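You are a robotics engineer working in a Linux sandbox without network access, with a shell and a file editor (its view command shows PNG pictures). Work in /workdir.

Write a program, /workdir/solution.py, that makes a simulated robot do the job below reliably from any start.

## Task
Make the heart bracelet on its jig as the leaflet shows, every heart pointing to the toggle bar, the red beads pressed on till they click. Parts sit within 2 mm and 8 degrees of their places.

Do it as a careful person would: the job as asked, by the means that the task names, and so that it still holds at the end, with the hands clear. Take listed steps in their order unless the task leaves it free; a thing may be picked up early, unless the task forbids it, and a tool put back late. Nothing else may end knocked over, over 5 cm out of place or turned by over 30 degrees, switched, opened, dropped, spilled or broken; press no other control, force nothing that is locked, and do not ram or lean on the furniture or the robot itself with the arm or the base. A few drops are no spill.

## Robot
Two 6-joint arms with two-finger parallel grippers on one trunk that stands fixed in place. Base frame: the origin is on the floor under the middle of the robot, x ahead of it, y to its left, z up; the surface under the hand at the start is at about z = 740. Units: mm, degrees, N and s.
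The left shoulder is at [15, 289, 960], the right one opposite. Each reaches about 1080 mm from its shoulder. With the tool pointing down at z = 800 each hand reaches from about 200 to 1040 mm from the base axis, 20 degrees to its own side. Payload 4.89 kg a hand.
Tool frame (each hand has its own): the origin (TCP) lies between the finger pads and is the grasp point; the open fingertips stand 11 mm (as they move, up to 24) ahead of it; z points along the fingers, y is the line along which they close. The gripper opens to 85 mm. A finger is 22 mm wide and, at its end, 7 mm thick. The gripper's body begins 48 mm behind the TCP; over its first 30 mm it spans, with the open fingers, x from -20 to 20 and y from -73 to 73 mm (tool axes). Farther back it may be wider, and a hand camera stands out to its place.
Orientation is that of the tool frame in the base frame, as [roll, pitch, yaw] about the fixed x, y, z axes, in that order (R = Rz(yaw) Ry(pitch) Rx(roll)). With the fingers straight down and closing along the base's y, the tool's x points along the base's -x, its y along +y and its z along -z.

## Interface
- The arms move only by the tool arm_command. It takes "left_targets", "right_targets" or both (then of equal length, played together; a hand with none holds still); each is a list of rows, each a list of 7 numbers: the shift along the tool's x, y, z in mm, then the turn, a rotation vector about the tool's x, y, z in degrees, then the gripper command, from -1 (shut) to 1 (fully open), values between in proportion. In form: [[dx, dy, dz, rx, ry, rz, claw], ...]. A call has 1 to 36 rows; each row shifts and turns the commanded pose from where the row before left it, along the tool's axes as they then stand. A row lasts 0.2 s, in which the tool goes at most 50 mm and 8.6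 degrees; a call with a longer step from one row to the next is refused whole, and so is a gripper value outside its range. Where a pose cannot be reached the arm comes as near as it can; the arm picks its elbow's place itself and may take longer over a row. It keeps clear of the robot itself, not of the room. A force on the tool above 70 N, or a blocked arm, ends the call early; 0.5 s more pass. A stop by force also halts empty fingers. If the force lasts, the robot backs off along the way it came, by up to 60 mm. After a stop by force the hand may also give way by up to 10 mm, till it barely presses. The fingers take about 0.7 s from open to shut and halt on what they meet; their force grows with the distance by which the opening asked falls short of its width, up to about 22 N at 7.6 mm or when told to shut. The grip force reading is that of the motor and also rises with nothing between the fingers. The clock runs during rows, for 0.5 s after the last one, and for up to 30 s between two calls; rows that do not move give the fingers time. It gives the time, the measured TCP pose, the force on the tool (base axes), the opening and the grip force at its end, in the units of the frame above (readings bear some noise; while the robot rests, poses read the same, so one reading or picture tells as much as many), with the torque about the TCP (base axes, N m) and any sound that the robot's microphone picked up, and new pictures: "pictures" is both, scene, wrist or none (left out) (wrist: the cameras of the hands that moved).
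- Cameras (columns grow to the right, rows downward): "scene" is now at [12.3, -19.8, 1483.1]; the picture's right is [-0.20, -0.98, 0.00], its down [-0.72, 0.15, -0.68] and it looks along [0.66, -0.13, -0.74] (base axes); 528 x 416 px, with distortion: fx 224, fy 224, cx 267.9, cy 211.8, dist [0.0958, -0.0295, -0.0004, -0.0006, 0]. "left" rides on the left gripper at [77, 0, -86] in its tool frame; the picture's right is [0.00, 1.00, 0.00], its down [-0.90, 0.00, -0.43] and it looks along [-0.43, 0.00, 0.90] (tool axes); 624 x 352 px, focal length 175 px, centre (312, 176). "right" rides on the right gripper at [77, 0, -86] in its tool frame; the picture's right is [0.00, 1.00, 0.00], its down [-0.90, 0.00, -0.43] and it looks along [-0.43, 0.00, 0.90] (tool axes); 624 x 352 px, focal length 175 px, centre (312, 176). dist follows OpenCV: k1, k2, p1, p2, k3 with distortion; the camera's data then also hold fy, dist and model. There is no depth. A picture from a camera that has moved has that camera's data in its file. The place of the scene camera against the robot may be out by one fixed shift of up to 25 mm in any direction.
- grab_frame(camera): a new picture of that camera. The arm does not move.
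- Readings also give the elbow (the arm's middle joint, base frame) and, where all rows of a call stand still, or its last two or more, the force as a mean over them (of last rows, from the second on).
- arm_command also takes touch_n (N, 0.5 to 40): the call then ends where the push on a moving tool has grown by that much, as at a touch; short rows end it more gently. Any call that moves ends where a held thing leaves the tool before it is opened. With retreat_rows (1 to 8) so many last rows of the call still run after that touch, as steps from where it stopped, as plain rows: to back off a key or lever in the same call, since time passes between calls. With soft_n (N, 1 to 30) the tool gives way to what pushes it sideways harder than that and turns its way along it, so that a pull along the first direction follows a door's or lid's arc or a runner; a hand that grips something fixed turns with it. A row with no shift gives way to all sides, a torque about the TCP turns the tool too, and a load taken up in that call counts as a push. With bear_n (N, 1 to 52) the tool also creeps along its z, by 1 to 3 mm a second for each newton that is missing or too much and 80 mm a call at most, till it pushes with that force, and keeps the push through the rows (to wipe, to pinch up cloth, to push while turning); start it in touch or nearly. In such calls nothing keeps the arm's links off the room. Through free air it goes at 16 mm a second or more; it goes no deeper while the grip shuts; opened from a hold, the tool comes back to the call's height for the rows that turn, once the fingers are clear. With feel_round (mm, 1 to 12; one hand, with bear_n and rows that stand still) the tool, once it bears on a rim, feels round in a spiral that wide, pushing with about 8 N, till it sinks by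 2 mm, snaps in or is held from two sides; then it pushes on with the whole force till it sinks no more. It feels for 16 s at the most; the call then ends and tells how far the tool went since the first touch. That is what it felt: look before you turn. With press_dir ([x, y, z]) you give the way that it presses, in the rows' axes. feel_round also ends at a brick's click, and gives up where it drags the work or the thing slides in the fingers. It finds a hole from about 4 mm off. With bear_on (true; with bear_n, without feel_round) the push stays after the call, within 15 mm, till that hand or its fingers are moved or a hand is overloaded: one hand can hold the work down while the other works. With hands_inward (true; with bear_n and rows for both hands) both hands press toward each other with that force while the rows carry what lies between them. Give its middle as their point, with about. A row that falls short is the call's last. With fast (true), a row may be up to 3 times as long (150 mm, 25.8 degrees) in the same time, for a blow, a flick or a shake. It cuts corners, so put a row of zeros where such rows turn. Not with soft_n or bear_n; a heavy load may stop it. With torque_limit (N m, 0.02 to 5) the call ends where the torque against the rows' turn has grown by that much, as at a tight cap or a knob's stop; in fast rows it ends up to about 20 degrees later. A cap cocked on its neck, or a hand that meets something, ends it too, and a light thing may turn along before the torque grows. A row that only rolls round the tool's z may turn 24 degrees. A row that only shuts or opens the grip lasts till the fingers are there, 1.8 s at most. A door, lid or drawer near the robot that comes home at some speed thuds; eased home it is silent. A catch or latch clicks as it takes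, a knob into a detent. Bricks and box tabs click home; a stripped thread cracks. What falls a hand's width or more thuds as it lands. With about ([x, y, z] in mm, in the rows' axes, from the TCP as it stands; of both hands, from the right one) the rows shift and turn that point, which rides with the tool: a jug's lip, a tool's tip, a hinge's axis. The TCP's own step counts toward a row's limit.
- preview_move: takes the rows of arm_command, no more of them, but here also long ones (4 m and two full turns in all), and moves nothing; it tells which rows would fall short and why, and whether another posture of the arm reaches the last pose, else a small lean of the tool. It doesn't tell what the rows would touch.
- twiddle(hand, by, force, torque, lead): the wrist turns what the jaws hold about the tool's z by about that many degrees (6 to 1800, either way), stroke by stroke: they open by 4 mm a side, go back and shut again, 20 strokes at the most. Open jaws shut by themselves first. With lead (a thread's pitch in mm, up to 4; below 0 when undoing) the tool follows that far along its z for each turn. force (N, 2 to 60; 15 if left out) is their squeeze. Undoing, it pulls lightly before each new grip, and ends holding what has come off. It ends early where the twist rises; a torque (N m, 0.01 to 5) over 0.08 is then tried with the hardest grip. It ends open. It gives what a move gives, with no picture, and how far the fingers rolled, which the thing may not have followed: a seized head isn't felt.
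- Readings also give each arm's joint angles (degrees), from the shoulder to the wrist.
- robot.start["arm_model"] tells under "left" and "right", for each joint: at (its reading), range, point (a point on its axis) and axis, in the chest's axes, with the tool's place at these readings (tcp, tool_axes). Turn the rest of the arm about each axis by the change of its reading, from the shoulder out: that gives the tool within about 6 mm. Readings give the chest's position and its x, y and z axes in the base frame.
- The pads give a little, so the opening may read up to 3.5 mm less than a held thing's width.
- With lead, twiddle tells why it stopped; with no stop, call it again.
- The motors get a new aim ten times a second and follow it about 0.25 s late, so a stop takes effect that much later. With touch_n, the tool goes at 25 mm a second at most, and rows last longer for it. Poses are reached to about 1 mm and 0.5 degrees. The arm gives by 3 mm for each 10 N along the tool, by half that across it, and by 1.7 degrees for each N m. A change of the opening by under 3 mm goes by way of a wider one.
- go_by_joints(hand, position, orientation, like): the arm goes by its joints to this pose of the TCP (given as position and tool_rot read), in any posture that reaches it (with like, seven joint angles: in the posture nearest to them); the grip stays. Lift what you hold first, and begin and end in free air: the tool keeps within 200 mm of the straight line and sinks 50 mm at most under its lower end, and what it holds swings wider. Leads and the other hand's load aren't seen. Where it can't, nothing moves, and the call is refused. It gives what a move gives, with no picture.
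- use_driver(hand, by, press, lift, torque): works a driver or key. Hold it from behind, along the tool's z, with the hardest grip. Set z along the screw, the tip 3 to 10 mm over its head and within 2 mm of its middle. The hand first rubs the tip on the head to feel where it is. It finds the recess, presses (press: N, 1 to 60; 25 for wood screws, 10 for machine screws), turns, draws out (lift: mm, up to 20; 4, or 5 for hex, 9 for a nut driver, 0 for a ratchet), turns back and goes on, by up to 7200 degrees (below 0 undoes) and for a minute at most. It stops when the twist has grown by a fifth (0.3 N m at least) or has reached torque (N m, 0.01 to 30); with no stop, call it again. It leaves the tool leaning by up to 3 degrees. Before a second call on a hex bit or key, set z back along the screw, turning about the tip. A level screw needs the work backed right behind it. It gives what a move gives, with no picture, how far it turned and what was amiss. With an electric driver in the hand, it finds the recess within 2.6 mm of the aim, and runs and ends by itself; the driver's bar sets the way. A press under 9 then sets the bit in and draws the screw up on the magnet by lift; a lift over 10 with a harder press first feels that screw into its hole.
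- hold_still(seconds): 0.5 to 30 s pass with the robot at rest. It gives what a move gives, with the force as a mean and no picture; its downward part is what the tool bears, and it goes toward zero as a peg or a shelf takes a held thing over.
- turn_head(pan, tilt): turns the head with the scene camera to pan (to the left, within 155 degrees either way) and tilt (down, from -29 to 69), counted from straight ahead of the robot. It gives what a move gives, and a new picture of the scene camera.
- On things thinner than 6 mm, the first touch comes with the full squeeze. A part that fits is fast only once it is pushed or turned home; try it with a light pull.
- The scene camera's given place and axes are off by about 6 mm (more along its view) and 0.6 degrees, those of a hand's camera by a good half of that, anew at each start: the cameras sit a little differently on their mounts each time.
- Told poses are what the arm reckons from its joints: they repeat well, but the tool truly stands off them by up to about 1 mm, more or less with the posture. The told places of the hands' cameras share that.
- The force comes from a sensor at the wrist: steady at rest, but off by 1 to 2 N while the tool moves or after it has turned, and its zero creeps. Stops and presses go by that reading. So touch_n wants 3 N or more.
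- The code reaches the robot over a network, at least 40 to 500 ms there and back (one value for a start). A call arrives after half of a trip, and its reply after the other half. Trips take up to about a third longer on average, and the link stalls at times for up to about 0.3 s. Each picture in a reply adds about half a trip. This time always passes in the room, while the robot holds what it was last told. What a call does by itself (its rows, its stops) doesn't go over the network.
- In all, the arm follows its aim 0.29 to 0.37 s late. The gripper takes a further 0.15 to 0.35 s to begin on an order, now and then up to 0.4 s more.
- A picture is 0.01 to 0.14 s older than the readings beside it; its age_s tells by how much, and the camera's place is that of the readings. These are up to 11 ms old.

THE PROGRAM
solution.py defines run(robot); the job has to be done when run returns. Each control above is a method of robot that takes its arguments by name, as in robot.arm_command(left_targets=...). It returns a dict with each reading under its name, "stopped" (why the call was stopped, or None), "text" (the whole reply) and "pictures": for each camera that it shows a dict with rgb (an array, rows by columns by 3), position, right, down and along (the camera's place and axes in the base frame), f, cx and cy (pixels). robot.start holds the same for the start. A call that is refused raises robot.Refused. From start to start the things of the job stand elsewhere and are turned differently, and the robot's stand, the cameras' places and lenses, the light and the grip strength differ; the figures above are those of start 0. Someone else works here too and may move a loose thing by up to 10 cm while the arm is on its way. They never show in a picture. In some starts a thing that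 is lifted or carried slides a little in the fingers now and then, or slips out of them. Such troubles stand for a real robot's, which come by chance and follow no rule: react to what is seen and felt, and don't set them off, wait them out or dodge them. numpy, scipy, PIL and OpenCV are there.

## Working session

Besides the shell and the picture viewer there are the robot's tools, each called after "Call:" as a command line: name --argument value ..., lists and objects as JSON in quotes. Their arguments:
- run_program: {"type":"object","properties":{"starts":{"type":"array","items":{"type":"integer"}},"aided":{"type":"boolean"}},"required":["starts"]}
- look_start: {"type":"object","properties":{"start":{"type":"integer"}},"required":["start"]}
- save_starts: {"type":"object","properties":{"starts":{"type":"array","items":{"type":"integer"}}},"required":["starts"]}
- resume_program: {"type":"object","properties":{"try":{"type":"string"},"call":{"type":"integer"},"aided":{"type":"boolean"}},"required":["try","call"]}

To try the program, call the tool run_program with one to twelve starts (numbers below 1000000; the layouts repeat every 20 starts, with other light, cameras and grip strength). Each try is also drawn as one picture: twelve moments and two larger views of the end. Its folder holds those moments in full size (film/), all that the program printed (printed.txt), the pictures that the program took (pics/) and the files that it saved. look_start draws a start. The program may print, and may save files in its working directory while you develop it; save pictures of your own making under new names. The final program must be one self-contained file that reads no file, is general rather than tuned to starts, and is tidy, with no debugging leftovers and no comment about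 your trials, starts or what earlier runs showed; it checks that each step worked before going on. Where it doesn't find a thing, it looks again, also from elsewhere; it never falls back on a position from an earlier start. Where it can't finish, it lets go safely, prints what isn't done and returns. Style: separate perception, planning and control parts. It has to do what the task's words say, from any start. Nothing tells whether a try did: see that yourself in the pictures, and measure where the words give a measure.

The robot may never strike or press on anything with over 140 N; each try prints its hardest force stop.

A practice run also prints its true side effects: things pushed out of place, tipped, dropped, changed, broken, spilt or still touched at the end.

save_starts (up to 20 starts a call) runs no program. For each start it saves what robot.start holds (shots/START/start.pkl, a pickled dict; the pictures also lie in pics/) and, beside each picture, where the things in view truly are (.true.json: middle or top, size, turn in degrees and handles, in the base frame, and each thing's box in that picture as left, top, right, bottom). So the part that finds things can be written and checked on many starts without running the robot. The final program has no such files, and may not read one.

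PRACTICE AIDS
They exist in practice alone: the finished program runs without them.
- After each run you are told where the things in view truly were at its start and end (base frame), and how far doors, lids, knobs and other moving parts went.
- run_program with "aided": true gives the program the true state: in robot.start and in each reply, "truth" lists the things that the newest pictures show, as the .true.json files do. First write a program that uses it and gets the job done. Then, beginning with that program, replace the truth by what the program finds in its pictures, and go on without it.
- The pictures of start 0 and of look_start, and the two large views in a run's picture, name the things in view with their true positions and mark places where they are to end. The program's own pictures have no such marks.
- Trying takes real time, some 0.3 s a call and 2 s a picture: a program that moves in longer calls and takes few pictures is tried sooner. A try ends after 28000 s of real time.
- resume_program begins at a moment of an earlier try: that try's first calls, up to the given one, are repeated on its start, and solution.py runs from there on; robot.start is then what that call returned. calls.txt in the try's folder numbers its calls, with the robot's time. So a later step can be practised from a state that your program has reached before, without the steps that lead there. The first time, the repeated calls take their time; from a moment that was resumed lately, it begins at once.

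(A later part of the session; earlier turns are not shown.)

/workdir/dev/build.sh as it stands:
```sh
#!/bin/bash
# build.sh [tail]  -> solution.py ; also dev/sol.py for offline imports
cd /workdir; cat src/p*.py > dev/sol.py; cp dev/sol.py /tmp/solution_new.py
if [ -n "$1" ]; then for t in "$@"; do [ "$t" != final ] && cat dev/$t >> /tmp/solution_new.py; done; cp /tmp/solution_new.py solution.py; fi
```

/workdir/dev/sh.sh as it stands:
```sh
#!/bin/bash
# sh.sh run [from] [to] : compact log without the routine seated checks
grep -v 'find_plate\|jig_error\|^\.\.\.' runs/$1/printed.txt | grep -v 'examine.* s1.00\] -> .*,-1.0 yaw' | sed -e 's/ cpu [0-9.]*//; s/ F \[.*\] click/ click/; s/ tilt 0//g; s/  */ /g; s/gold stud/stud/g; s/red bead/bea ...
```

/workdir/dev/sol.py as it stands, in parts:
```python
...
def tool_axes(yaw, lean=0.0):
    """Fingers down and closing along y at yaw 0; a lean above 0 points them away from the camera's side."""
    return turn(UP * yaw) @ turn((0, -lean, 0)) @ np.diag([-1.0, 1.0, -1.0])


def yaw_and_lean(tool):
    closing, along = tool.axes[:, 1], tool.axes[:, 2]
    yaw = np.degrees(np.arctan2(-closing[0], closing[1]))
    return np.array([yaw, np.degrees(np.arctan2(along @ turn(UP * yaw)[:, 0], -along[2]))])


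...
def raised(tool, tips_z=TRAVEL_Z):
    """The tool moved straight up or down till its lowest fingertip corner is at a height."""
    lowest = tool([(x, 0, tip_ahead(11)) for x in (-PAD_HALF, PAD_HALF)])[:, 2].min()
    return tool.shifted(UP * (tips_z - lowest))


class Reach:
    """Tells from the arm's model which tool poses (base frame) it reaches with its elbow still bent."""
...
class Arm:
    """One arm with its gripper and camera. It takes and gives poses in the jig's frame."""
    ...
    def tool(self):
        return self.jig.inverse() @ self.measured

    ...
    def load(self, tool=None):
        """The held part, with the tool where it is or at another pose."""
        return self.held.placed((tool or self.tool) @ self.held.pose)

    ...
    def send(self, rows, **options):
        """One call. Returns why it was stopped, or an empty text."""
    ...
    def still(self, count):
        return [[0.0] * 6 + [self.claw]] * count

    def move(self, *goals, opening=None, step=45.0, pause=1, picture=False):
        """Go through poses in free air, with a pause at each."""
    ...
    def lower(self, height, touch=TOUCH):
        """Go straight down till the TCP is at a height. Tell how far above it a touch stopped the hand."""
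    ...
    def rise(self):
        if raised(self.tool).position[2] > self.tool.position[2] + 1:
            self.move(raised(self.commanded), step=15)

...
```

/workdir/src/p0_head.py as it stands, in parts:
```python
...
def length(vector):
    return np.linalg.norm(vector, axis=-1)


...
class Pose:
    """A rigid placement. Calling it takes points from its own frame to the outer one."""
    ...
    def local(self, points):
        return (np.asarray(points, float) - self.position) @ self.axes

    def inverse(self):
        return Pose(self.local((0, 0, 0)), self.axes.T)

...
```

```bash
cd /workdir; dev/sh.sh 014_start3 7 400 | grep -v spot | head -90
```

```text
t=84 c=38 r v17 examine [stud -54.9,-161.1,-17.0 yaw -2.4 s0.88] -> [stud -55.2,-160.0,-19.0 yaw -0.7 s0.87] truth [ -54.7 -160.5 -14.3] yaw -90.0
t=84 c=38 r v17 plan_direct right [ -49.19 -160.05 9.19] [-0. 0.] w4.0 o13.0 bite 3.7 floor False
t=89 c=41 r v17 lower to 9.2 left -0.13 stop=False xy [ -49.4 -160.05 9.06] click False
t=96 c=45 r v18 held drift 0.82 d=[-0.81 0.12] dyaw 9.1 s0.80 at [-101.2 79.8 16.8] o=4.1 truth [-100.6 79.6 21.7] yaw -90.0
t=104 c=51 r v19 held drift 0.98 d=[-0.98 0.13] dyaw 5.2 s0.73 at [-0. 79.9 5.9] o=4.1 truth [ 0.4 79.5 10.7] yaw -90.0 tilt 1
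t=106 c=52 r v19 lower to 23.1 left 3.81 stop=True xy [-0.24 79.96 -1.21] click False
t=110 c=53 r v19 feel True [-0.84 79.37 -1.03] it sank and bears again, or is held from two sides; the commanded pose is now t
t=119 c=59 r v23 examine [stud -55.0,-196.5,-17.0 yaw -1.6 s0.88] -> [stud -55.1,-196.1,-19.0 yaw -1.1 s0.85] truth [ -54.7 -196.5 -14.3] yaw -90.0
t=119 c=59 r v23 plan_direct right [ -49.14 -196.11 9.19] [-0. 0.] w4.0 o13.0 bite 3.7 floor False
t=124 c=62 r v23 lower to 9.2 left -0.23 stop=False xy [ -48.71 -196.25 8.96] click False
t=132 c=66 r v24 held drift 0.15 d=[ 0.1 -0.11] dyaw -6.1 s0.82 at [-101.5 47.8 16.9] o=4.1 truth [-100.6 47.6 21.7] yaw -90.0
t=136 c=69 r v25 held drift 0.37 d=[-0.35 0.14] dyaw -0.6 s0.82 at [ 0.1 48.2 6.2] o=4.1 truth [ 0.4 47.5 10.7] yaw -90.0
t=138 c=70 r v25 lower to 22.9 left 5.18 stop=True xy [ 0.33 48.05 0.16] click False
t=142 c=71 r v25 feel True [-0.52 48.51 -1.25] it sank and bears again, or is held from two sides; the commanded pose is now t
t=154 c=77 r v29 examine [stud -55.0,-232.2,-17.0 yaw -1.1 s0.89] -> [stud -55.1,-232.0,-19.0 yaw 5.8 s0.85] truth [ -54.7 -232.5 -14.3] yaw -90.0
t=154 c=77 r v29 plan_direct right [ -49.06 -232.01 9.19] [-0. 0.] w4.0 o13.0 bite 3.7 floor False
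t=159 c=80 r v29 lower to 9.2 left -0.23 stop=False xy [ -49.13 -231.65 8.96] click False
t=167 c=84 r v30 held drift 1.08 d=[-1.06 0.15] dyaw 6.2 s0.76 at [-101.1 16.2 16.5] o=4.1 truth [-100.6 15.6 21.7] yaw -90.0
t=172 c=88 r v31 held drift 0.98 d=[-0.97 0.15] dyaw 11.2 s0.82 at [ 0.1 16.1 6. ] o=4.1 truth [ 0.4 15.5 10.7] yaw -90.0
t=174 c=89 r v31 lower to 23.0 left 5.57 stop=True xy [-0.04 16.27 0.56] click False
t=178 c=90 r v31 feel True [-1.19 15.22 -1.17] it sank and bears again, or is held from two sides; the commanded pose is now t
t=188 c=96 r v35 examine [stud -54.9,-267.9,-17.0 yaw 4.9 s0.89] -> [stud -55.2,-267.9,-19.0 yaw 4.1 s0.87] truth [ -54.7 -268.5 -14.3] yaw -90.0
t=188 c=96 r v35 plan_direct right [ -49.18 -267.9 9.19] [-0. 0.] w4.0 o13.0 bite 3.7 floor False
t=193 c=99 r v35 lower to 9.2 left 0.07 stop=False xy [ -49.34 -267.65 9.26] click False
t=201 c=103 r v36 held drift 0.81 d=[-0.67 0.46] dyaw 16.7 s0.77 at [-100.7 -15.8 17.2] o=4.1 truth [-99.6 -16.4 21.7] yaw -90.0 tilt 1
t=205 c=106 r v37 held drift 0.73 d=[-0.73 0.01] dyaw 6.5 s0.75 at [ 0.3 -16. 6.6] o=4.1 truth [ 1.4 -16.5 11.7] yaw -90.0 tilt 1
t=207 c=107 r v37 lower to 23.3 left 5.68 stop=True xy [ -0.39 -16.24 0.67] click False
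t=211 c=108 r v37 feel True [ -0.84 -16.34 -0.68] it sank and bears again, or is held from two sides; the commanded pose is now t
t=222 c=114 r v41 examine [stud -54.9,-303.4,-17.0 yaw 3.0 s0.90] -> [stud -54.9,-304.0,-19.0 yaw 6.5 s0.86] truth [ -54.8 -304.5 -14.3] yaw -90.0
t=222 c=114 r v41 plan_direct right [ -48.92 -304.04 9.19] [-0. 0.] w4.0 o13.0 bite 3.7 floor False
t=230 c=119 r v41 lower to 9.2 left -0.03 stop=False xy [ -49.05 -304.45 9.16] click False
t=237 c=123 r v42 held drift 0.79 d=[-0.79 -0.04] dyaw -0.5 s0.83 at [-100.7 -48. 16.7] o=4.1 truth [-100.7 -48.4 21.7] yaw -90.0
t=241 c=126 r v43 held drift 0.49 d=[-0.47 0.16] dyaw 0.8 s0.85 at [ 0. -48.1 5.8] o=4.1 truth [ 0.3 -48.5 10.7] yaw -90.0
t=243 c=127 r v43 lower to 23.2 left 3.99 stop=True xy [ -0.25 -47.99 -1.01] click False
t=248 c=128 r v43 feel True [ 0.15 -47.69 -0.98] it sank and bears again, or is held from two sides; the commanded pose is now t
t=260 c=134 r v47 examine [stud -55.0,-338.9,-17.0 yaw 0.8 s0.90] -> [stud -54.9,-340.1,-19.0 yaw -8.6 s0.85] truth [ -54.8 -340.5 -14.3] yaw -90.0
t=260 c=134 r v47 plan_direct right [ -48.93 -340.09 9.19] [-0. 0.] w4.0 o13.0 bite 3.7 floor False
t=266 c=138 r v47 lower to 9.2 left -0.03 stop=False xy [ -48.77 -340.35 9.17] click False
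t=273 c=142 r v48 held drift 0.33 d=[-0.33 0.04] dyaw 2.2 s0.87 at [-100.8 -79.7 16.6] o=4.1 truth [-100.7 -80.4 21.7] yaw -90.0 tilt 1
t=280 c=147 r v49 held drift 0.45 d=[-0.45 -0.03] dyaw 0.0 s0.84 at [ 0.1 -80. 6.4] o=4.1 truth [ 0.3 -80.5 11.7] yaw -90.0 tilt 1
t=282 c=148 r v49 lower to 23.1 left 4.02 stop=True xy [ -0.03 -80.16 -1.01] click False
t=287 c=149 r v49 feel True [ -0.23 -80.79 -1.18] it sank and bears again, or is held from two sides; the commanded pose is now t
t=303 c=156 l v53 examine [gold heart 25.2,284.8,-16.9 yaw -0.2 s0.84] -> [gold heart 25.4,284.9,-16.9 yaw 0.1 s0.82] truth [ 25.2 284.8 -17.1] yaw -180.0
t=303 c=156 l v53 plan_direct left [ 31.57 284.91 4.19] [0. 0.] w29.0 o38.0 bite 2.2 floor False
t=309 c=159 l v53 lower to 4.2 left 0.27 stop=False xy [ 31.73 284.72 4.46] click False
t=317 c=163 l v54 held drift 1.75 d=[ 0.41 -0.84] dyaw 4.1 s0.77 at [78.1 64.7 24.3] o=28.8 truth [78. 63.8 23.7] yaw -86.0
t=326 c=165 l v54 lower to -13.4 left 6.74 stop=True xy [-94.35 -0.17 -28.14] click False
t=330 c=167 l v54 PUT DOWN [gold heart -94.3,-0.2,-28.9 yaw 89.8 s0.82]
t=335 c=169 l v56 examine [gold heart -94.3,-0.2,-28.9 yaw 89.8 s0.82] -> [gold heart -94.0,-0.8,-28.9 yaw 93.9 s0.87] truth [-94. -1. -29.4] yaw -86.0
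t=335 c=169 l v56 plan_direct left [-94.45 5.36 -6.71] [-86. 0.] w29.0 o38.0 bite 1.1 floor True
t=342 c=172 l v56 lower to -9.7 left 2.11 stop=True xy [-94. 5.63 -7.59] click False
Trying again: the fingers missed the gold heart
t=374 c=192 l v72 examine [gold heart -94.0,-0.8,-28.9 yaw 93.9 s0.87] -> [gold heart -92.3,-1.4,-28.9 yaw 96.7 s0.86] truth [-92. -2. -29.4] yaw -83.0
t=374 c=192 l v72 plan_direct left [-93. 4.75 -6.71] [-83. 0.] w29.0 o38.0 bite 1.1 floor True
t=382 c=195 l v72 lower to -9.7 left 2.21 stop=True xy [-93.21 4.73 -7.5 ] click False
Trying again: the fingers missed the gold heart
t=413 c=214 l v88 examine [gold heart -92.3,-1.4,-28.9 yaw 96.7 s0.86] -> [gold heart -92.4,-1.7,-28.9 yaw 96.6 s0.86] truth [-92. -2. -29.4] yaw -83.0
t=413 c=214 l v88 plan_direct left [-93.16 4.42 -6.71] [-83. 0.] w29.0 o38.0 bite 1.1 floor True
t=420 c=217 l v88 lower to -9.7 left 2.01 stop=True xy [-92.91 4.43 -7.7 ] click False
Trying again: the fingers missed the gold heart
t=452 c=237 l v104 examine [gold heart -92.4,-1.7,-28.9 yaw 96.6 s0.86] -> [gold heart -96.4,-2.5,-28.9 yaw 95.3 s0.86] truth [-96. -3. -29.4] yaw -84.0
t=452 c=237 l v104 plan_direct left [-97.02 3.61 -6.71] [-85. 0.] w29.0 o38.0 bite 1.1 floor True
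t=462 c=242 l v104 lower to -9.7 left 2.31 stop=True xy [-97.11 3.64 -7.4 ] click False
Trying again: the fingers missed the gold heart
t=493 c=261 l v120 examine [gold heart -96.4,-2.5,-28.9 yaw 95.3 s0.86] -> [gold heart -96.3,-2.6,-28.9 yaw 96.0 s0.86] truth [-96. -3. -29.4] yaw -84.0
t=496 c=263 l v122 examine [gold heart -54.8,194.8,-16.9 yaw 0.1 s0.85] -> [gold heart -54.7,194.8,-16.9 yaw 0.0 s0.83] truth [-54.8 194.9 -17.2] yaw 180.0
t=496 c=263 l v122 plan_direct left [-48.55 194.84 4.19] [0. 0.] w29.0 o38.0 bite 2.2 floor False
t=503 c=267 l v122 lower to 4.2 left 0.29 stop=False xy [-48.95 194.78 4.48] click False
t=511 c=271 l v123 held drift 0.15 d=[-0.13 -0.02] dyaw -0.1 s0.83 at [-94.4 63.7 23.2] o=28.8 truth [-95. 63.9 22.7] yaw -90.0 tilt 1
t=517 c=276 l v124 held drift 0.16 d=[ 0.03 -0.11] dyaw 0.3 s0.72 at [-0.1 64.1 14.4] o=28.8 truth [ 0. 63.8 13.7] yaw -90.0 tilt 1
t=520 c=277 l v124 lower to 22.9 left -0.12 stop=False xy [ 0.11 64.11 1.39] click False
t=521 c=278 l v125 held drift 0.14 d=[-0.05 0.09] dyaw -0.2 s0.71 at [ 0.1 64.1 1.4] o=28.8 truth [ 0. 63.8 0.7] yaw -90.0 tilt 1
t=529 c=282 l v127 examine [gold heart 0.0,64.0,1.1 yaw 90.0 s1.00] -> [gold heart 0.1,64.1,1.1 yaw 90.1 s0.82] truth [ 0. 63.8 0.7] yaw -90.0
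t=532 c=284 l v129 examine [silver heart -96.3,-2.6,-28.9 yaw 96.0 s0.86] -> [silver heart -96.2,-2.5,-28.9 yaw 96.1 s0.87] truth [-96. -3. -29.4] yaw -84.0
t=536 c=286 l v131 examine [silver heart 25.1,164.9,-16.9 yaw -0.1 s0.88] -> [silver heart 25.1,164.8,-16.9 yaw 0.1 s0.86] truth [ 25.1 164.8 -17.2] yaw -180.0
t=536 c=286 l v131 plan_direct left [ 31.32 164.79 4.19] [0. 0.] w29.0 o38.0 bite 2.2 floor False
t=544 c=291 l v131 lower to 4.2 left 0.66 stop=False xy [ 31.53 164.62 4.85] click False
Trying again: the fingers missed the silver heart
t=569 c=307 l v143 examine [gold heart 0.0,64.0,1.1 yaw 90.0 s1.00] -> [gold heart 0.1,64.0,1.1 yaw 89.8 s0.81] truth [ 0. 63.8 0.7] yaw -90.0
t=572 c=309 l v145 examine [silver heart 25.1,164.8,-16.9 yaw 0.1 s0.86] -> [silver heart 30.7,145.6,-88.1 yaw 7.1 tilt 55 s0.08] truth [ 18.1 172.9 -19.2] yaw 180.0 tilt 90
t=590 c=317 l v153 examine [silver heart -96.1,-2.8,-28.9 yaw 95.9 s0.88] -> [silver heart -96.3,-2.7,-28.9 yaw 96.0 s0.87] truth [-96. -3. -29.4] yaw -84.0
t=596 c=320 l v156 examine [silver heart -96.3,-2.8,-28.9 yaw 96.4 s0.87] -> [silver heart -96.3,-2.7,-28.9 yaw 96.2 s0.87] truth [-96. -3. -29.4] yaw -84.0
t=615 c=327 l v163 examine [silver heart -96.4,-2.9,-28.9 yaw 96.0 s0.88] -> [silver heart -96.4,-2.8,-28.9 yaw 96.1 s0.87] truth [-96. -3. -29.4] yaw -84.0
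t=638 c=334 r v169 examine [silver heart -96.1,-3.0,-28.9 yaw 96.1 s0.80] -> [silver heart -96.1,-2.8,-28.9 yaw 95.7 s0.82] truth [-95.6 -3.4 -29.3] yaw -84.0
t=638 c=334 r v169 plan_direct left [-96.68 3.4 -6.71] [-84. 0.] w29.0 o38.0 bite 1.1 floor True
t=651 c=338 l v169 lower to -9.7 left 2.01 stop=True xy [-96.51 3.24 -7.7 ] click False
Trying again: the fingers missed the silver heart
t=678 c=354 l v181 examine [gold heart 0.0,64.0,1.1 yaw 90.0 s1.00] -> [gold heart 0.0,64.0,1.1 yaw 89.7 s0.81] truth [ 0. 63.8 0.7] yaw -90.0
t=681 c=356 l v183 examine [silver heart -96.1,-2.8,-28.9 yaw 95.7 s0.82] -> [silver heart -94.7,-2.9,-28.9 yaw 97.8 s0.86] truth [-94. -3. -29.4] yaw -82.0
t=689 c=360 l v187 examine [silver heart -95.0,-3.3,-28.9 yaw 97.8 s0.87] -> [silver heart -94.6,-3.1,-28.9 yaw 97.7 s0.87] truth [-94. -3. -29.4] yaw -82.0
```

```bash
cd /workdir; cat > solution.py <<'E'
import numpy as np, cv2
np.set_printoptions(precision=2, suppress=True, linewidth=200)
def run(robot):
    r=robot.start;h='left';N=[0]
    P=lambda r:np.array(r[h+'_position'])
    g=lambda mm:2*mm/85-1
    def show(tag,r):
        t=[t for t in r.get('truth',[]) if 'heart' in t['name']]
        t=min(t,key=lambda t:np.linalg.norm(np.array(t['centre'])-P(r))) if t else None
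        print(tag,'t',r['time'],P(r)-H,r[h+'_tool_rot'],r[h+'_force'],'o',r[h+'_opening'],r[h+'_grasp_force'],t and (t['centre'],t['yaw'],t['tilt'],t['foot_top_z']),str(r['stopped'])[:60])
    def cmd(tag,rows,**k):
        r=robot.arm_command(left_targets=[[0,0,z,0,0,0,g(o)] for z,o in rows],pictures='wrist',**k);show(tag,r);return r
    H=P(r);print(H)
    cmd('start',[(0,38)])
    for o in (34,30,26,22,0): cmd(f' close {o}',[(0,o)]*3)
    cmd(' up',[(-5,0)]*2);cmd(' open',[(0,40)]*3)
    for bear,o in [(0,25),(8,0),(16,0),(8,25)]:
        cmd(f'touch {bear} {o}',[(2,40)]*10,touch_n=3)
        if bear: cmd(' bear',[(0,40)]*5,bear_n=bear);cmd(' close',[(0,o)]*6,bear_n=bear)
        else: cmd(' close',[(0,o)]*4)
        cmd(' up',[(-3,o)]*4);cmd(' down',[(2,o)]*4);cmd(' open',[(0,40)]*3);cmd(' up',[(-4,40)])
E
```

```text
(no output)
```

Call:
resume_program --try "014_start3" --call 172 --aided true

```text
start 3: the program ran to its end; ended at 409 s after 35 calls; force stops 0; side effects: none; picture: runs/015_start3/film.png
truly, at the start (base frame, mm): link stud middle [635.0, -140.0, 765.0], turned -90.0 degrees; link stud middle [635.0, -176.0, 765.0], turned -90.0 degrees; link stud middle [635.0, -248.0, 765.0], turned -90.0 degrees; gold heart link middle [715.0, 305.0, 762.0], turned -180.0 degrees; copper heart link middle [715.0, 245.0, 762.0], turned -180.0 degrees; silver heart link middle [715.0, 185.0, 762.0], turned -180.0 degrees; copper heart link middle [635.0, 275.0, 762.0], turned -180.0 degrees; gold heart link middle [635.0, 215.0, 762.0], turned -180.0 degrees; toggle bar middle [637.0, 155.0, 762.0], turned -180.0 degrees; toggle ring middle [635.0, 335.0, 762.0], turned 180.0 degrees; cap bead middle [715.0, -140.0, 766.0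], turned -90.0 degrees; cap bead middle [715.0, -184.0, 766.0], turned -33.0 degrees; cap bead middle [715.0, -212.0, 766.0], turned -90.0 degrees; cap bead middle [715.0, -248.0, 766.0], turned -90.0 degrees; cap bead middle [715.0, -284.0, 766.0], turned -90.0 degrees; cap bead middle [715.0, -320.0, 766.0], turned -90.0 degrees
truly, at the end (base frame, mm): link stud middle [690.0, 100.0, 783.0], turned -90.0 degrees; link stud middle [690.0, 68.0, 783.0], turned -90.0 degrees; link stud middle [690.0, 36.0, 783.0], turned -89.0 degrees; link stud middle [690.0, 4.0, 783.0], turned -89.0 degrees; link stud middle [690.0, -60.0, 783.0], turned -88.0 degrees; gold heart link middle [597.0, 19.0, 750.0], turned -86.0 degrees; cap bead middle [715.0, -140.0, 766.0], turned -90.0 degrees; bracelet jig middle [690.0, 20.0, 765.0], turned -90.0 degrees; work board middle [700.0, 20.0, 750.0], turned -90.0 degrees; teal t-shirt middle [537.0, -770.0, 762.0], its own corners (two of the hem, then the upper outer ends) [[486.0, -793.0, 743.0], [541.0, -764.0, 742.0], [569.0, -832.0, 741.0], [493.0, -655.0, 741.0]], the middle of its top edge [582.0, -735.0, 742.0], 22% lying open; leaflet middle [970.0, 20.0, 873.0], turned -90.0 degrees
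 the held thing left the tool; 
 down t 381.3 [0.  0.3 3.1] [179.9, 0.0, 93.9] [-2.8, 1.3, 9.9] o 0.0 16.2 ([597.0, 19.0, 750.0], -86.0, 0, [749.0, 751.0]) None
 open t 383.7 [0.  0.3 3.3] [180.0, 0.0, 93.9] [-0.1, 0.1, 0.3] o 40.0 0.0 ([597.0, 19.0, 750.0], -86.0, 0, [749.0, 751.0]) None
 up t 384.6 [0.  0.3 3.2] [180.0, 0.0, 93.9] [0.0, 0.1, 0.3] o 40.0 0.1 ([597.0, 19.0, 750.0], -86.0, 0, [749.0, 751.0]) None
touch 16 0 t 386.0 [ 0.2  0.3 -0.4] [180.0, 0.0, 93.9] [0.3, 0.2, 1.1] o 40.0 0.0 ([597.0, 19.0, 750.0], -86.0, 0, [749.0, 751.0]) stopped in row 4 (left hand): the force on the tool changed 
 bear t 387.8 [ 0.7  0.4 -0.6] [-179.9, 0.0, 93.9] [-2.3, 2.9, 15.6] o 41.2 2.9 ([597.0, 19.0, 750.0], -86.0, 0, [749.0, 751.0]) None
 close t 390.8 [-0.7 -0.5  3. ] [179.9, 0.1, 93.9] [-6.4, -0.7, 16.2] o 0.0 15.7 ([597.0, 19.0, 750.0], -86.0, 0, [749.0, 751.0]) None
 up t 392.4 [-0.1  0.4  6. ] [179.8, 0.0, 93.9] [0.1, -0.1, -0.1] o 0.0 21.4 ([597.0, 19.0, 750.0], -86.0, 0, [749.0, 751.0]) stopped in row 4 (left hand): the held thing left the tool; 
 down t 393.9 [-0.1  0.3  2.9] [179.8, -0.1, 93.9] [-3.1, 2.0, 12.0] o 0.0 15.8 ([597.0, 19.0, 750.0], -86.0, 0, [749.0, 751.0]) None
 open t 396.3 [-0.1  0.4  3. ] [179.8, 0.0, 93.9] [-0.1, 0.0, 0.1] o 40.0 0.1 ([597.0, 19.0, 750.0], -86.0, 0, [749.0, 751.0]) None
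 up t 397.3 [-0.1  0.6  2.2] [179.8, 0.0, 93.9] [0.2, 0.2, 0.1] o 40.0 0.0 ([597.0, 19.0, 750.0], -86.0, 0, [749.0, 751.0]) None
touch 8 25 t 398.6 [-0.4  0.5 -0.1] [179.9, 0.0, 93.9] [-0.3, -0.5, 1.1] o 40.0 0.1 ([597.0, 19.0, 750.0], -86.0, 0, [749.0, 751.0]) stopped in row 3 (left hand): the force on the tool changed 
 bear t 400.4 [-0.1  0.5 -0.3] [179.9, 0.0, 93.9] [-1.8, 0.8, 7.4] o 40.5 1.8 ([597.0, 19.0, 750.0], -86.0, 0, [749.0, 751.0]) None
 close t 402.9 [ 0.8 -0.1  2.8] [179.8, 0.0, 93.9] [-0.3, 1.6, 9.0] o 25.6 1.8 ([597.0, 19.0, 750.0], -86.0, 0, [749.0, 751.0]) None
 up t 404.2 [-0.4  0.   3.8] [-180.0, 0.0, 93.9] [0.1, 0.2, 0.0] o 24.8 0.2 ([597.0, 19.0, 750.0], -86.0, 0, [749.0, 751.0]) stopped in row 4 (left hand): the held thing left the tool; 
 down t 405.8 [ 0.2 -0.1  2.3] [179.7, 0.1, 93.9] [-2.2, 2.6, 15.5] o 26.0 2.0 ([597.0, 19.0, 750.0], -86.0, 0, [749.0, 751.0]) None
 open t 408.0 [ 0.  -0.1  1.8] [179.7, 0.0, 93.9] [0.0, -0.1, 0.1] o 39.6 0.1 ([597.0, 19.0, 750.0], -86.0, 0, [749.0, 751.0]) None
 up t 408.9 [-0.1  0.1  0. ] [179.7, 0.0, 93.9] [0.0, -0.2, -0.1] o 39.6 0.1 ([597.0, 19.0, 750.0], -86.0, 0, [749.0, 751.0]) None
```

```bash
cd /workdir; cut -c1-200 runs/015_start3/printed.txt; ls runs/015_start3/pics | head -5; dev/sh.sh 014_start900001 7 400 | grep -A3 'INJECT' | grep 'examine' | head; dev/sh.sh 014_start900010 7 400 | grep -A4 'INJECT' | grep examine | head
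```

```text
[595.9  25.6 771.8]
start t 343.2 [0. 0. 0.] [179.9, 0.2, 93.9] [-0.3, -0.5, 0.5] o 37.9 0.3 ([596.0, 19.0, 750.0], -86.0, 0, [749.0, 751.0]) None
 close 34 t 345.2 [-0.1  0.   0.4] [180.0, 0.2, 93.9] [0.8, -0.1, 1.0] o 34.0 0.0 ([596.0, 19.0, 750.0], -86.0, 0, [749.0, 751.0]) None
 close 30 t 347.2 [-0.2  0.2  0.6] [180.0, 0.2, 93.9] [0.0, 0.0, 2.7] o 30.0 0.1 ([596.0, 19.0, 750.0], -86.0, 0, [749.0, 751.0]) None
 close 26 t 349.0 [-0.2 -0.3  2.7] [180.0, 0.2, 93.9] [-1.7, 0.1, 6.6] o 25.6 1.8 ([596.0, 19.0, 750.0], -86.0, 0, [749.0, 751.0]) None
 close 22 t 350.8 [-0.1 -0.4  3. ] [179.9, 0.2, 93.9] [-1.5, 0.3, 7.4] o 22.0 1.5 ([596.0, 19.0, 750.0], -86.0, 0, [749.0, 751.0]) None
 close 0 t 356.9 [ 0.1 -0.5  3. ] [179.8, 0.3, 93.8] [-0.6, -2.1, 6.8] o 0.0 0.9 ([596.0, 19.0, 750.0], -86.0, 0, [749.0, 751.0]) None
 up t 358.8 [ 0.  -0.2 10.3] [-180.0, 0.2, 93.9] [-0.1, 0.1, -0.3] o 0.0 21.6 ([596.0, 19.0, 750.0], -86.0, 0, [749.0, 751.0]) None
 open t 360.7 [ 0.  -0.2 10.3] [-180.0, 0.2, 93.9] [-0.1, -0.2, -0.3] o 40.0 0.0 ([596.0, 19.0, 750.0], -86.0, 0, [749.0, 751.0]) None
touch 0 25 t 362.8 [ 0.  -0.1 -0.6] [-180.0, 0.2, 93.9] [0.3, 0.1, 1.3] o 40.0 0.1 ([596.0, 19.0, 750.0], -86.0, 0, [749.0, 751.0]) stopped in row 7 (left hand): the force on the tool changed 
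 close t 365.2 [ 0.5 -0.3  2.9] [179.9, 0.2, 93.9] [-0.8, 0.6, 7.2] o 24.4 1.4 ([597.0, 19.0, 750.0], -86.0, 0, [749.0, 751.0]) None
 up t 367.4 [ 0.2 -0.4 11.7] [-180.0, 0.1, 93.9] [0.1, 0.3, 0.4] o 24.8 0.0 ([597.0, 19.0, 750.0], -86.0, 0, [749.0, 751.0]) None
 down t 369.0 [ 0.1 -0.3  3.8] [-180.0, 0.1, 93.9] [0.2, 0.0, 0.2] o 24.8 0.0 ([597.0, 19.0, 750.0], -86.0, 0, [749.0, 751.0]) None
 open t 370.7 [ 0.  -0.3  3.8] [-180.0, 0.1, 93.9] [0.0, 0.0, 0.4] o 39.6 0.0 ([597.0, 19.0, 750.0], -86.0, 0, [749.0, 751.0]) None
 up t 371.7 [ 0.2 -0.4  8. ] [-180.0, 0.1, 93.9] [0.0, 0.4, -0.2] o 39.6 0.0 ([597.0, 19.0, 750.0], -86.0, 0, [749.0, 751.0]) None
touch 8 0 t 373.6 [ 0.3 -0.3 -0.2] [-180.0, 0.1, 93.9] [-0.1, -0.5, 1.2] o 39.6 0.0 ([597.0, 19.0, 750.0], -86.0, 0, [749.0, 751.0]) stopped in row 6 (left hand): the force on the tool changed 
 bear t 375.3 [ 0.4 -0.3 -0.4] [-180.0, 0.1, 93.9] [-2.2, 0.6, 7.5] o 40.0 0.8 ([597.0, 19.0, 750.0], -86.0, 0, [749.0, 751.0]) None
 close t 378.3 [ 0.  -0.9  3. ] [179.9, 0.1, 93.9] [-1.0, -2.2, 7.4] o 0.0 15.7 ([597.0, 19.0, 750.0], -86.0, 0, [749.0, 751.0]) None
 up t 379.7 [0.1 0.4 6.8] [180.0, 0.0, 93.9] [-0.3, -0.2, 0.8] o 0.0 20.7 ([597.0, 19.0, 750.0], -86.0, 0, [749.0, 751.0]) stopped in row 4 (left hand): the held thing left the tool; 
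 down t 381.3 [0.  0.3 3.1] [179.9, 0.0, 93.9] [-2.8, 1.3, 9.9] o 0.0 16.2 ([597.0, 19.0, 750.0], -86.0, 0, [749.0, 751.0]) None
 open t 383.7 [0.  0.3 3.3] [180.0, 0.0, 93.9] [-0.1, 0.1, 0.3] o 40.0 0.0 ([597.0, 19.0, 750.0], -86.0, 0, [749.0, 751.0]) None
 up t 384.6 [0.  0.3 3.2] [180.0, 0.0, 93.9] [0.0, 0.1, 0.3] o 40.0 0.1 ([597.0, 19.0, 750.0], -86.0, 0, [749.0, 751.0]) None
touch 16 0 t 386.0 [ 0.2  0.3 -0.4] [180.0, 0.0, 93.9] [0.3, 0.2, 1.1] o 40.0 0.0 ([597.0, 19.0, 750.0], -86.0, 0, [749.0, 751.0]) stopped in row 4 (left hand): the force on the tool changed 
 bear t 387.8 [ 0.7  0.4 -0.6] [-179.9, 0.0, 93.9] [-2.3, 2.9, 15.6] o 41.2 2.9 ([597.0, 19.0, 750.0], -86.0, 0, [749.0, 751.0]) None
 close t 390.8 [-0.7 -0.5  3. ] [179.9, 0.1, 93.9] [-6.4, -0.7, 16.2] o 0.0 15.7 ([597.0, 19.0, 750.0], -86.0, 0, [749.0, 751.0]) None
 up t 392.4 [-0.1  0.4  6. ] [179.8, 0.0, 93.9] [0.1, -0.1, -0.1] o 0.0 21.4 ([597.0, 19.0, 750.0], -86.0, 0, [749.0, 751.0]) stopped in row 4 (left hand): the held thing left the tool; 
 down t 393.9 [-0.1  0.3  2.9] [179.8, -0.1, 93.9] [-3.1, 2.0, 12.0] o 0.0 15.8 ([597.0, 19.0, 750.0], -86.0, 0, [749.0, 751.0]) None
 open t 396.3 [-0.1  0.4  3. ] [179.8, 0.0, 93.9] [-0.1, 0.0, 0.1] o 40.0 0.1 ([597.0, 19.0, 750.0], -86.0, 0, [749.0, 751.0]) None
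 up t 397.3 [-0.1  0.6  2.2] [179.8, 0.0, 93.9] [0.2, 0.2, 0.1] o 40.0 0.0 ([597.0, 19.0, 750.0], -86.0, 0, [749.0, 751.0]) None
touch 8 25 t 398.6 [-0.4  0.5 -0.1] [179.9, 0.0, 93.9] [-0.3, -0.5, 1.1] o 40.0 0.1 ([597.0, 19.0, 750.0], -86.0, 0, [749.0, 751.0]) stopped in row 3 (left hand): the force on the tool changed 
 bear t 400.4 [-0.1  0.5 -0.3] [179.9, 0.0, 93.9] [-1.8, 0.8, 7.4] o 40.5 1.8 ([597.0, 19.0, 750.0], -86.0, 0, [749.0, 751.0]) None
 close t 402.9 [ 0.8 -0.1  2.8] [179.8, 0.0, 93.9] [-0.3, 1.6, 9.0] o 25.6 1.8 ([597.0, 19.0, 750.0], -86.0, 0, [749.0, 751.0]) None
 up t 404.2 [-0.4  0.   3.8] [-180.0, 0.0, 93.9] [0.1, 0.2, 0.0] o 24.8 0.2 ([597.0, 19.0, 750.0], -86.0, 0, [749.0, 751.0]) stopped in row 4 (left hand): the held thing left the tool; 
 down t 405.8 [ 0.2 -0.1  2.3] [179.7, 0.1, 93.9] [-2.2, 2.6, 15.5] o 26.0 2.0 ([597.0, 19.0, 750.0], -86.0, 0, [749.0, 751.0]) None
 open t 408.0 [ 0.  -0.1  1.8] [179.7, 0.0, 93.9] [0.0, -0.1, 0.1] o 39.6 0.1 ([597.0, 19.0, 750.0], -86.0, 0, [749.0, 751.0]) None
 up t 408.9 [-0.1  0.1  0. ] [179.7, 0.0, 93.9] [0.0, -0.2, -0.1] o 39.6 0.1 ([597.0, 19.0, 750.0], -86.0, 0, [749.0, 751.0]) None
210_left.json
210_left.png
211_left.json
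211_left.png
212_left.json
t=126 c=51 r v23 examine [stud -61.8,79.8,-29.0 yaw 5.4 s0.92] -> [stud -61.8,79.8,-29.0 yaw 6.3 s0.90] truth [-60.8 79.2 -23.3] yaw -91.0
t=296 c=126 r v51 examine [stud -64.1,15.7,-29.0 yaw -0.1 s0.91] -> [stud -64.0,15.5,-29.0 yaw -2.5 s0.89] truth [-63.7 15.2 -23.3] yaw -89.0
t=451 c=198 r v76 examine [stud -100.6,-243.0,-29.0 yaw 0.4 s0.89] -> [stud -100.6,-243.2,-29.0 yaw -5.9 s0.90] truth [-100.2 -243.9 -23.2] yaw -90.0
t=542 c=244 r v98 examine [stud -67.0,-79.2,-29.0 yaw 0.5 s0.92] -> [stud -66.9,-79.4,-29.0 yaw -0.9 s0.89] truth [-66.5 -79.8 -23.3] yaw -90.0
t=719 c=323 l v127 examine [gold heart 0.0,64.0,1.1 yaw 90.0 s1.00] -> [gold heart -0.2,63.9,1.1 yaw 89.7 s0.75] truth [-0.6 63.9 0.2] yaw -90.0
t=723 c=325 l v129 examine [silver heart 0.0,0.0,1.1 yaw 90.0 s1.00] -> [silver heart 0.1,-0.3,1.1 yaw 89.1 s0.68] truth [ 0.3 -0.1 0.2] yaw -90.0
t=422 c=185 l v61 examine [stud -90.7,-47.0,-29.0 yaw -1.7 s0.91] -> [stud -91.3,-47.5,-29.0 yaw 0.2 s0.87] truth [-90.6 -46.6 -24.4] yaw -90.0
```

```bash
cd /workdir; cat > dev/xp.py <<'E'


# ---- experiment harness (resume) ----
import pickle
np.set_printoptions(precision=2, suppress=True, linewidth=200)
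def make_arm(robot, side, run, index):
    """An Arm with the calibration of a logged view, starting from the resumed reading."""
    e = [e for e in pickle.load(open(f'/workdir/runs/{run}/log.pkl', 'rb'))[:index + 1] if e['side'] == side][-1]
    arm = Arm.__new__(Arm); arm.robot, arm.side, arm.reading = robot, side, robot.start
    arm.reach = Reach(pickle.load(open('/workdir/shots/0/start.pkl', 'rb')), side)
    arm.jig = Pose(*e['jig']); arm.aim = arm.measured; arm.mount = Pose(*e['tool']).inverse() @ Pose(*e['pose'])
    arm.claw = 2 * arm.opening / 85 - 1; arm.parked = arm.heard_click = False; arm.held = arm.dropped = None; arm.chance = np.random.default_rng(0)
    return arm
def near(arm, key):
    ts = [t for t in arm.reading.get('truth', []) if key in t['name']]
    return min(ts, key=lambda t: length(arm.jig.local(t['centre']) - arm.tool((0, 0, 22)))) if ts else None
def show(arm, tag, key=None):
    r = arm.reading; t = key and near(arm, key)
    print(tag, arm.tool.position, yaw_and_lean(arm.tool).round(1), 'F', r[arm.side + '_force'], 'o', arm.opening, r[arm.side + '_grasp_force'],
          (arm.jig.local(t['centre']).round(1), t['yaw'], t['tilt'], t['foot_top_z']) if t else '', str(r['stopped'] or '')[25:70])
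def jaws(arm, mm, n=3, **k):
    arm.claw = 2 * mm / 85 - 1; arm.send(arm.still(n), **k)
E
cat > dev/x1.py <<'E'
def run(robot):
    arm = make_arm(robot, 'left', '014_start3', 56)
    arm.rise()
    T = Pose((-55, -178, 0), tool_axes(-90))
    arm.move(raised(T), opening=9); arm.move(raised(T, -10))
    arm.lower(0); show(arm, 'touch'); z0 = arm.tool.position[2]
    for d in (0.6, 1.0, 1.3, 1.6, 1.9, 2.2, 2.6, 3.2, 5):
        arm.move(Pose((-55, -178, z0 + 4), T.axes)); jaws(arm, 21)
        arm.move(Pose((-55, -178, z0 - d), T.axes)); zz = z0 - arm.tool.position[2]
        jaws(arm, 12); show(arm, f'depth {zz:.2f} gentle rise {arm.tool.position[2] - z0 + zz:.2f}')
        jaws(arm, 0); show(arm, f'           full rise {arm.tool.position[2] - z0 + zz:.2f}')
        jaws(arm, 21)
    print('.' * 300)
E
dev/build.sh xp.py x1.py
```

```text
(no output)
```

Call:
resume_program --try "014_start3" --call 172 --aided true

```text
start 3: the program ran to its end; ended at 435 s after 58 calls; force stops 0; side effects: none; picture: runs/016_start3/film.png
truly, at the start (base frame, mm): link stud middle [635.0, -140.0, 765.0], turned -90.0 degrees; link stud middle [635.0, -176.0, 765.0], turned -90.0 degrees; link stud middle [635.0, -248.0, 765.0], turned -90.0 degrees; gold heart link middle [715.0, 305.0, 762.0], turned -180.0 degrees; copper heart link middle [715.0, 245.0, 762.0], turned -180.0 degrees; silver heart link middle [715.0, 185.0, 762.0], turned -180.0 degrees; copper heart link middle [635.0, 275.0, 762.0], turned -180.0 degrees; gold heart link middle [635.0, 215.0, 762.0], turned -180.0 degrees; toggle bar middle [637.0, 155.0, 762.0], turned -180.0 degrees; toggle ring middle [635.0, 335.0, 762.0], turned 180.0 degrees; cap bead middle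 [715.0, -140.0, 766.0], turned -90.0 degrees; cap bead middle [715.0, -184.0, 766.0], turned -33.0 degrees; cap bead middle [715.0, -212.0, 766.0], turned -90.0 degrees; cap bead middle [715.0, -248.0, 766.0], turned -90.0 degrees; cap bead middle [715.0, -284.0, 766.0], turned -90.0 degrees; cap bead middle [715.0, -320.0, 766.0], turned -90.0 degrees
truly, at the end (base frame, mm): link stud middle [690.0, 100.0, 783.0], turned -90.0 degrees; link stud middle [690.0, 68.0, 783.0], turned -90.0 degrees; link stud middle [690.0, 36.0, 783.0], turned -89.0 degrees; link stud middle [690.0, 4.0, 783.0], turned -89.0 degrees; gold heart link middle [596.0, 19.0, 750.0], turned -86.0 degrees; copper heart link middle [715.0, 245.0, 762.0], turned 180.0 degrees; silver heart link middle [715.0, 185.0, 762.0], turned 180.0 degrees; toggle bar middle [637.0, 155.0, 762.0], turned 180.0 degrees; cap bead middle [715.0, -140.0, 766.0], turned -90.0 degrees; bracelet jig middle [690.0, 20.0, 765.0], turned -90.0 degrees; work board middle [700.0, 20.0, 750.0], turned -90.0 degrees; teal t-shirt middle [537.0, -770.0, 762.0], its own corners (two of the hem, then the upper outer ends) [[486.0, -793.0, 743.0], [541.0, -764.0, 742.0], [569.0, -832.0, 741.0], [493.0, -655.0, 741.0]], the middle of its top edge [582.0, -735.0, 742.0], 22% lying open; leaflet middle [970.0, 20.0, 873.0], turned -90.0 degrees
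touch [ -54.66 -178.01    5.84] [-90.   0.] F [-0.4, -0.2, 0.7] o 9.7 0.0  nd): the force on the tool changed by as much
depth 0.70 gentle rise 0.40 [ -54.76 -178.01    5.54] [-90.   0.] F [0.0, -0.6, 2.0] o 11.6 0.0  
           full rise 0.10 [ -55.26 -177.91    5.24] [-90.   0.] F [-0.2, 0.2, -0.2] o 0.0 21.2  nd): the held thing left the tool; the comman
depth 0.70 gentle rise 0.50 [ -54.96 -177.81    5.64] [-90.   0.] F [0.2, 0.2, 1.5] o 12.0 0.1  
           full rise 0.10 [ -54.86 -177.81    5.24] [-90.   -0.1] F [0.4, 0.5, 1.8] o 0.0 15.9  
depth 1.70 gentle rise 1.60 [ -54.96 -177.81    5.74] [-90.   -0.1] F [-0.5, 0.2, 2.1] o 12.0 0.1  
           full rise 1.20 [ -55.06 -177.81    5.34] [-90.   -0.1] F [-0.1, 0.2, 2.3] o 0.0 15.7  
depth 1.60 gentle rise 1.60 [ -55.06 -177.81    5.84] [-90.   -0.1] F [-0.7, 0.5, 2.7] o 12.0 1.1  
           full rise 1.20 [ -55.16 -177.71    5.44] [-90.   -0.1] F [-0.3, 0.7, 1.6] o 0.0 16.4  
depth 2.00 gentle rise 2.10 [ -54.76 -178.11    5.94] [-90.   -0.1] F [-0.6, 0.7, 3.4] o 12.0 0.4  
           full rise 1.80 [ -54.66 -178.11    5.64] [-90.   -0.1] F [-1.3, 0.8, 4.0] o 0.0 15.9  
depth 1.80 gentle rise 1.80 [ -54.76 -178.21    5.84] [-90.   -0.1] F [-0.7, 0.6, 3.5] o 12.0 0.2  
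           full rise 1.50 [ -54.66 -178.21    5.54] [-90.   -0.1] F [-1.1, 1.0, 4.1] o 0.0 15.5  
depth 2.30 gentle rise 0.10 [ -55.06 -178.21    3.64] [-90.   -0.1] F [-1.0, 0.6, 0.1] o 16.0 12.9  
           full rise 0.10 [ -55.06 -178.21    3.64] [-90.   -0.1] F [-0.6, 0.4, 0.1] o 16.0 25.8  
depth 3.60 gentle rise 0.10 [ -55.06 -178.41    2.34] [-90.   -0.1] F [-0.8, 0.3, 0.7] o 16.0 13.1  
           full rise 0.10 [ -55.06 -178.41    2.34] [-90.   -0.1] F [-0.5, 0.3, 0.3] o 16.0 25.5  
depth 5.30 gentle rise 0.00 [ -55.16 -178.61    0.54] [-90.   -0.1] F [0.1, 0.4, 0.2] o 16.0 12.6  
           full rise 0.00 [ -55.16 -178.61    0.54] [-90.   -0.1] F [0.3, 0.3, 0.2] o 16.0 25.3  
............................................................................................................................................................................................................................................................................................................
```

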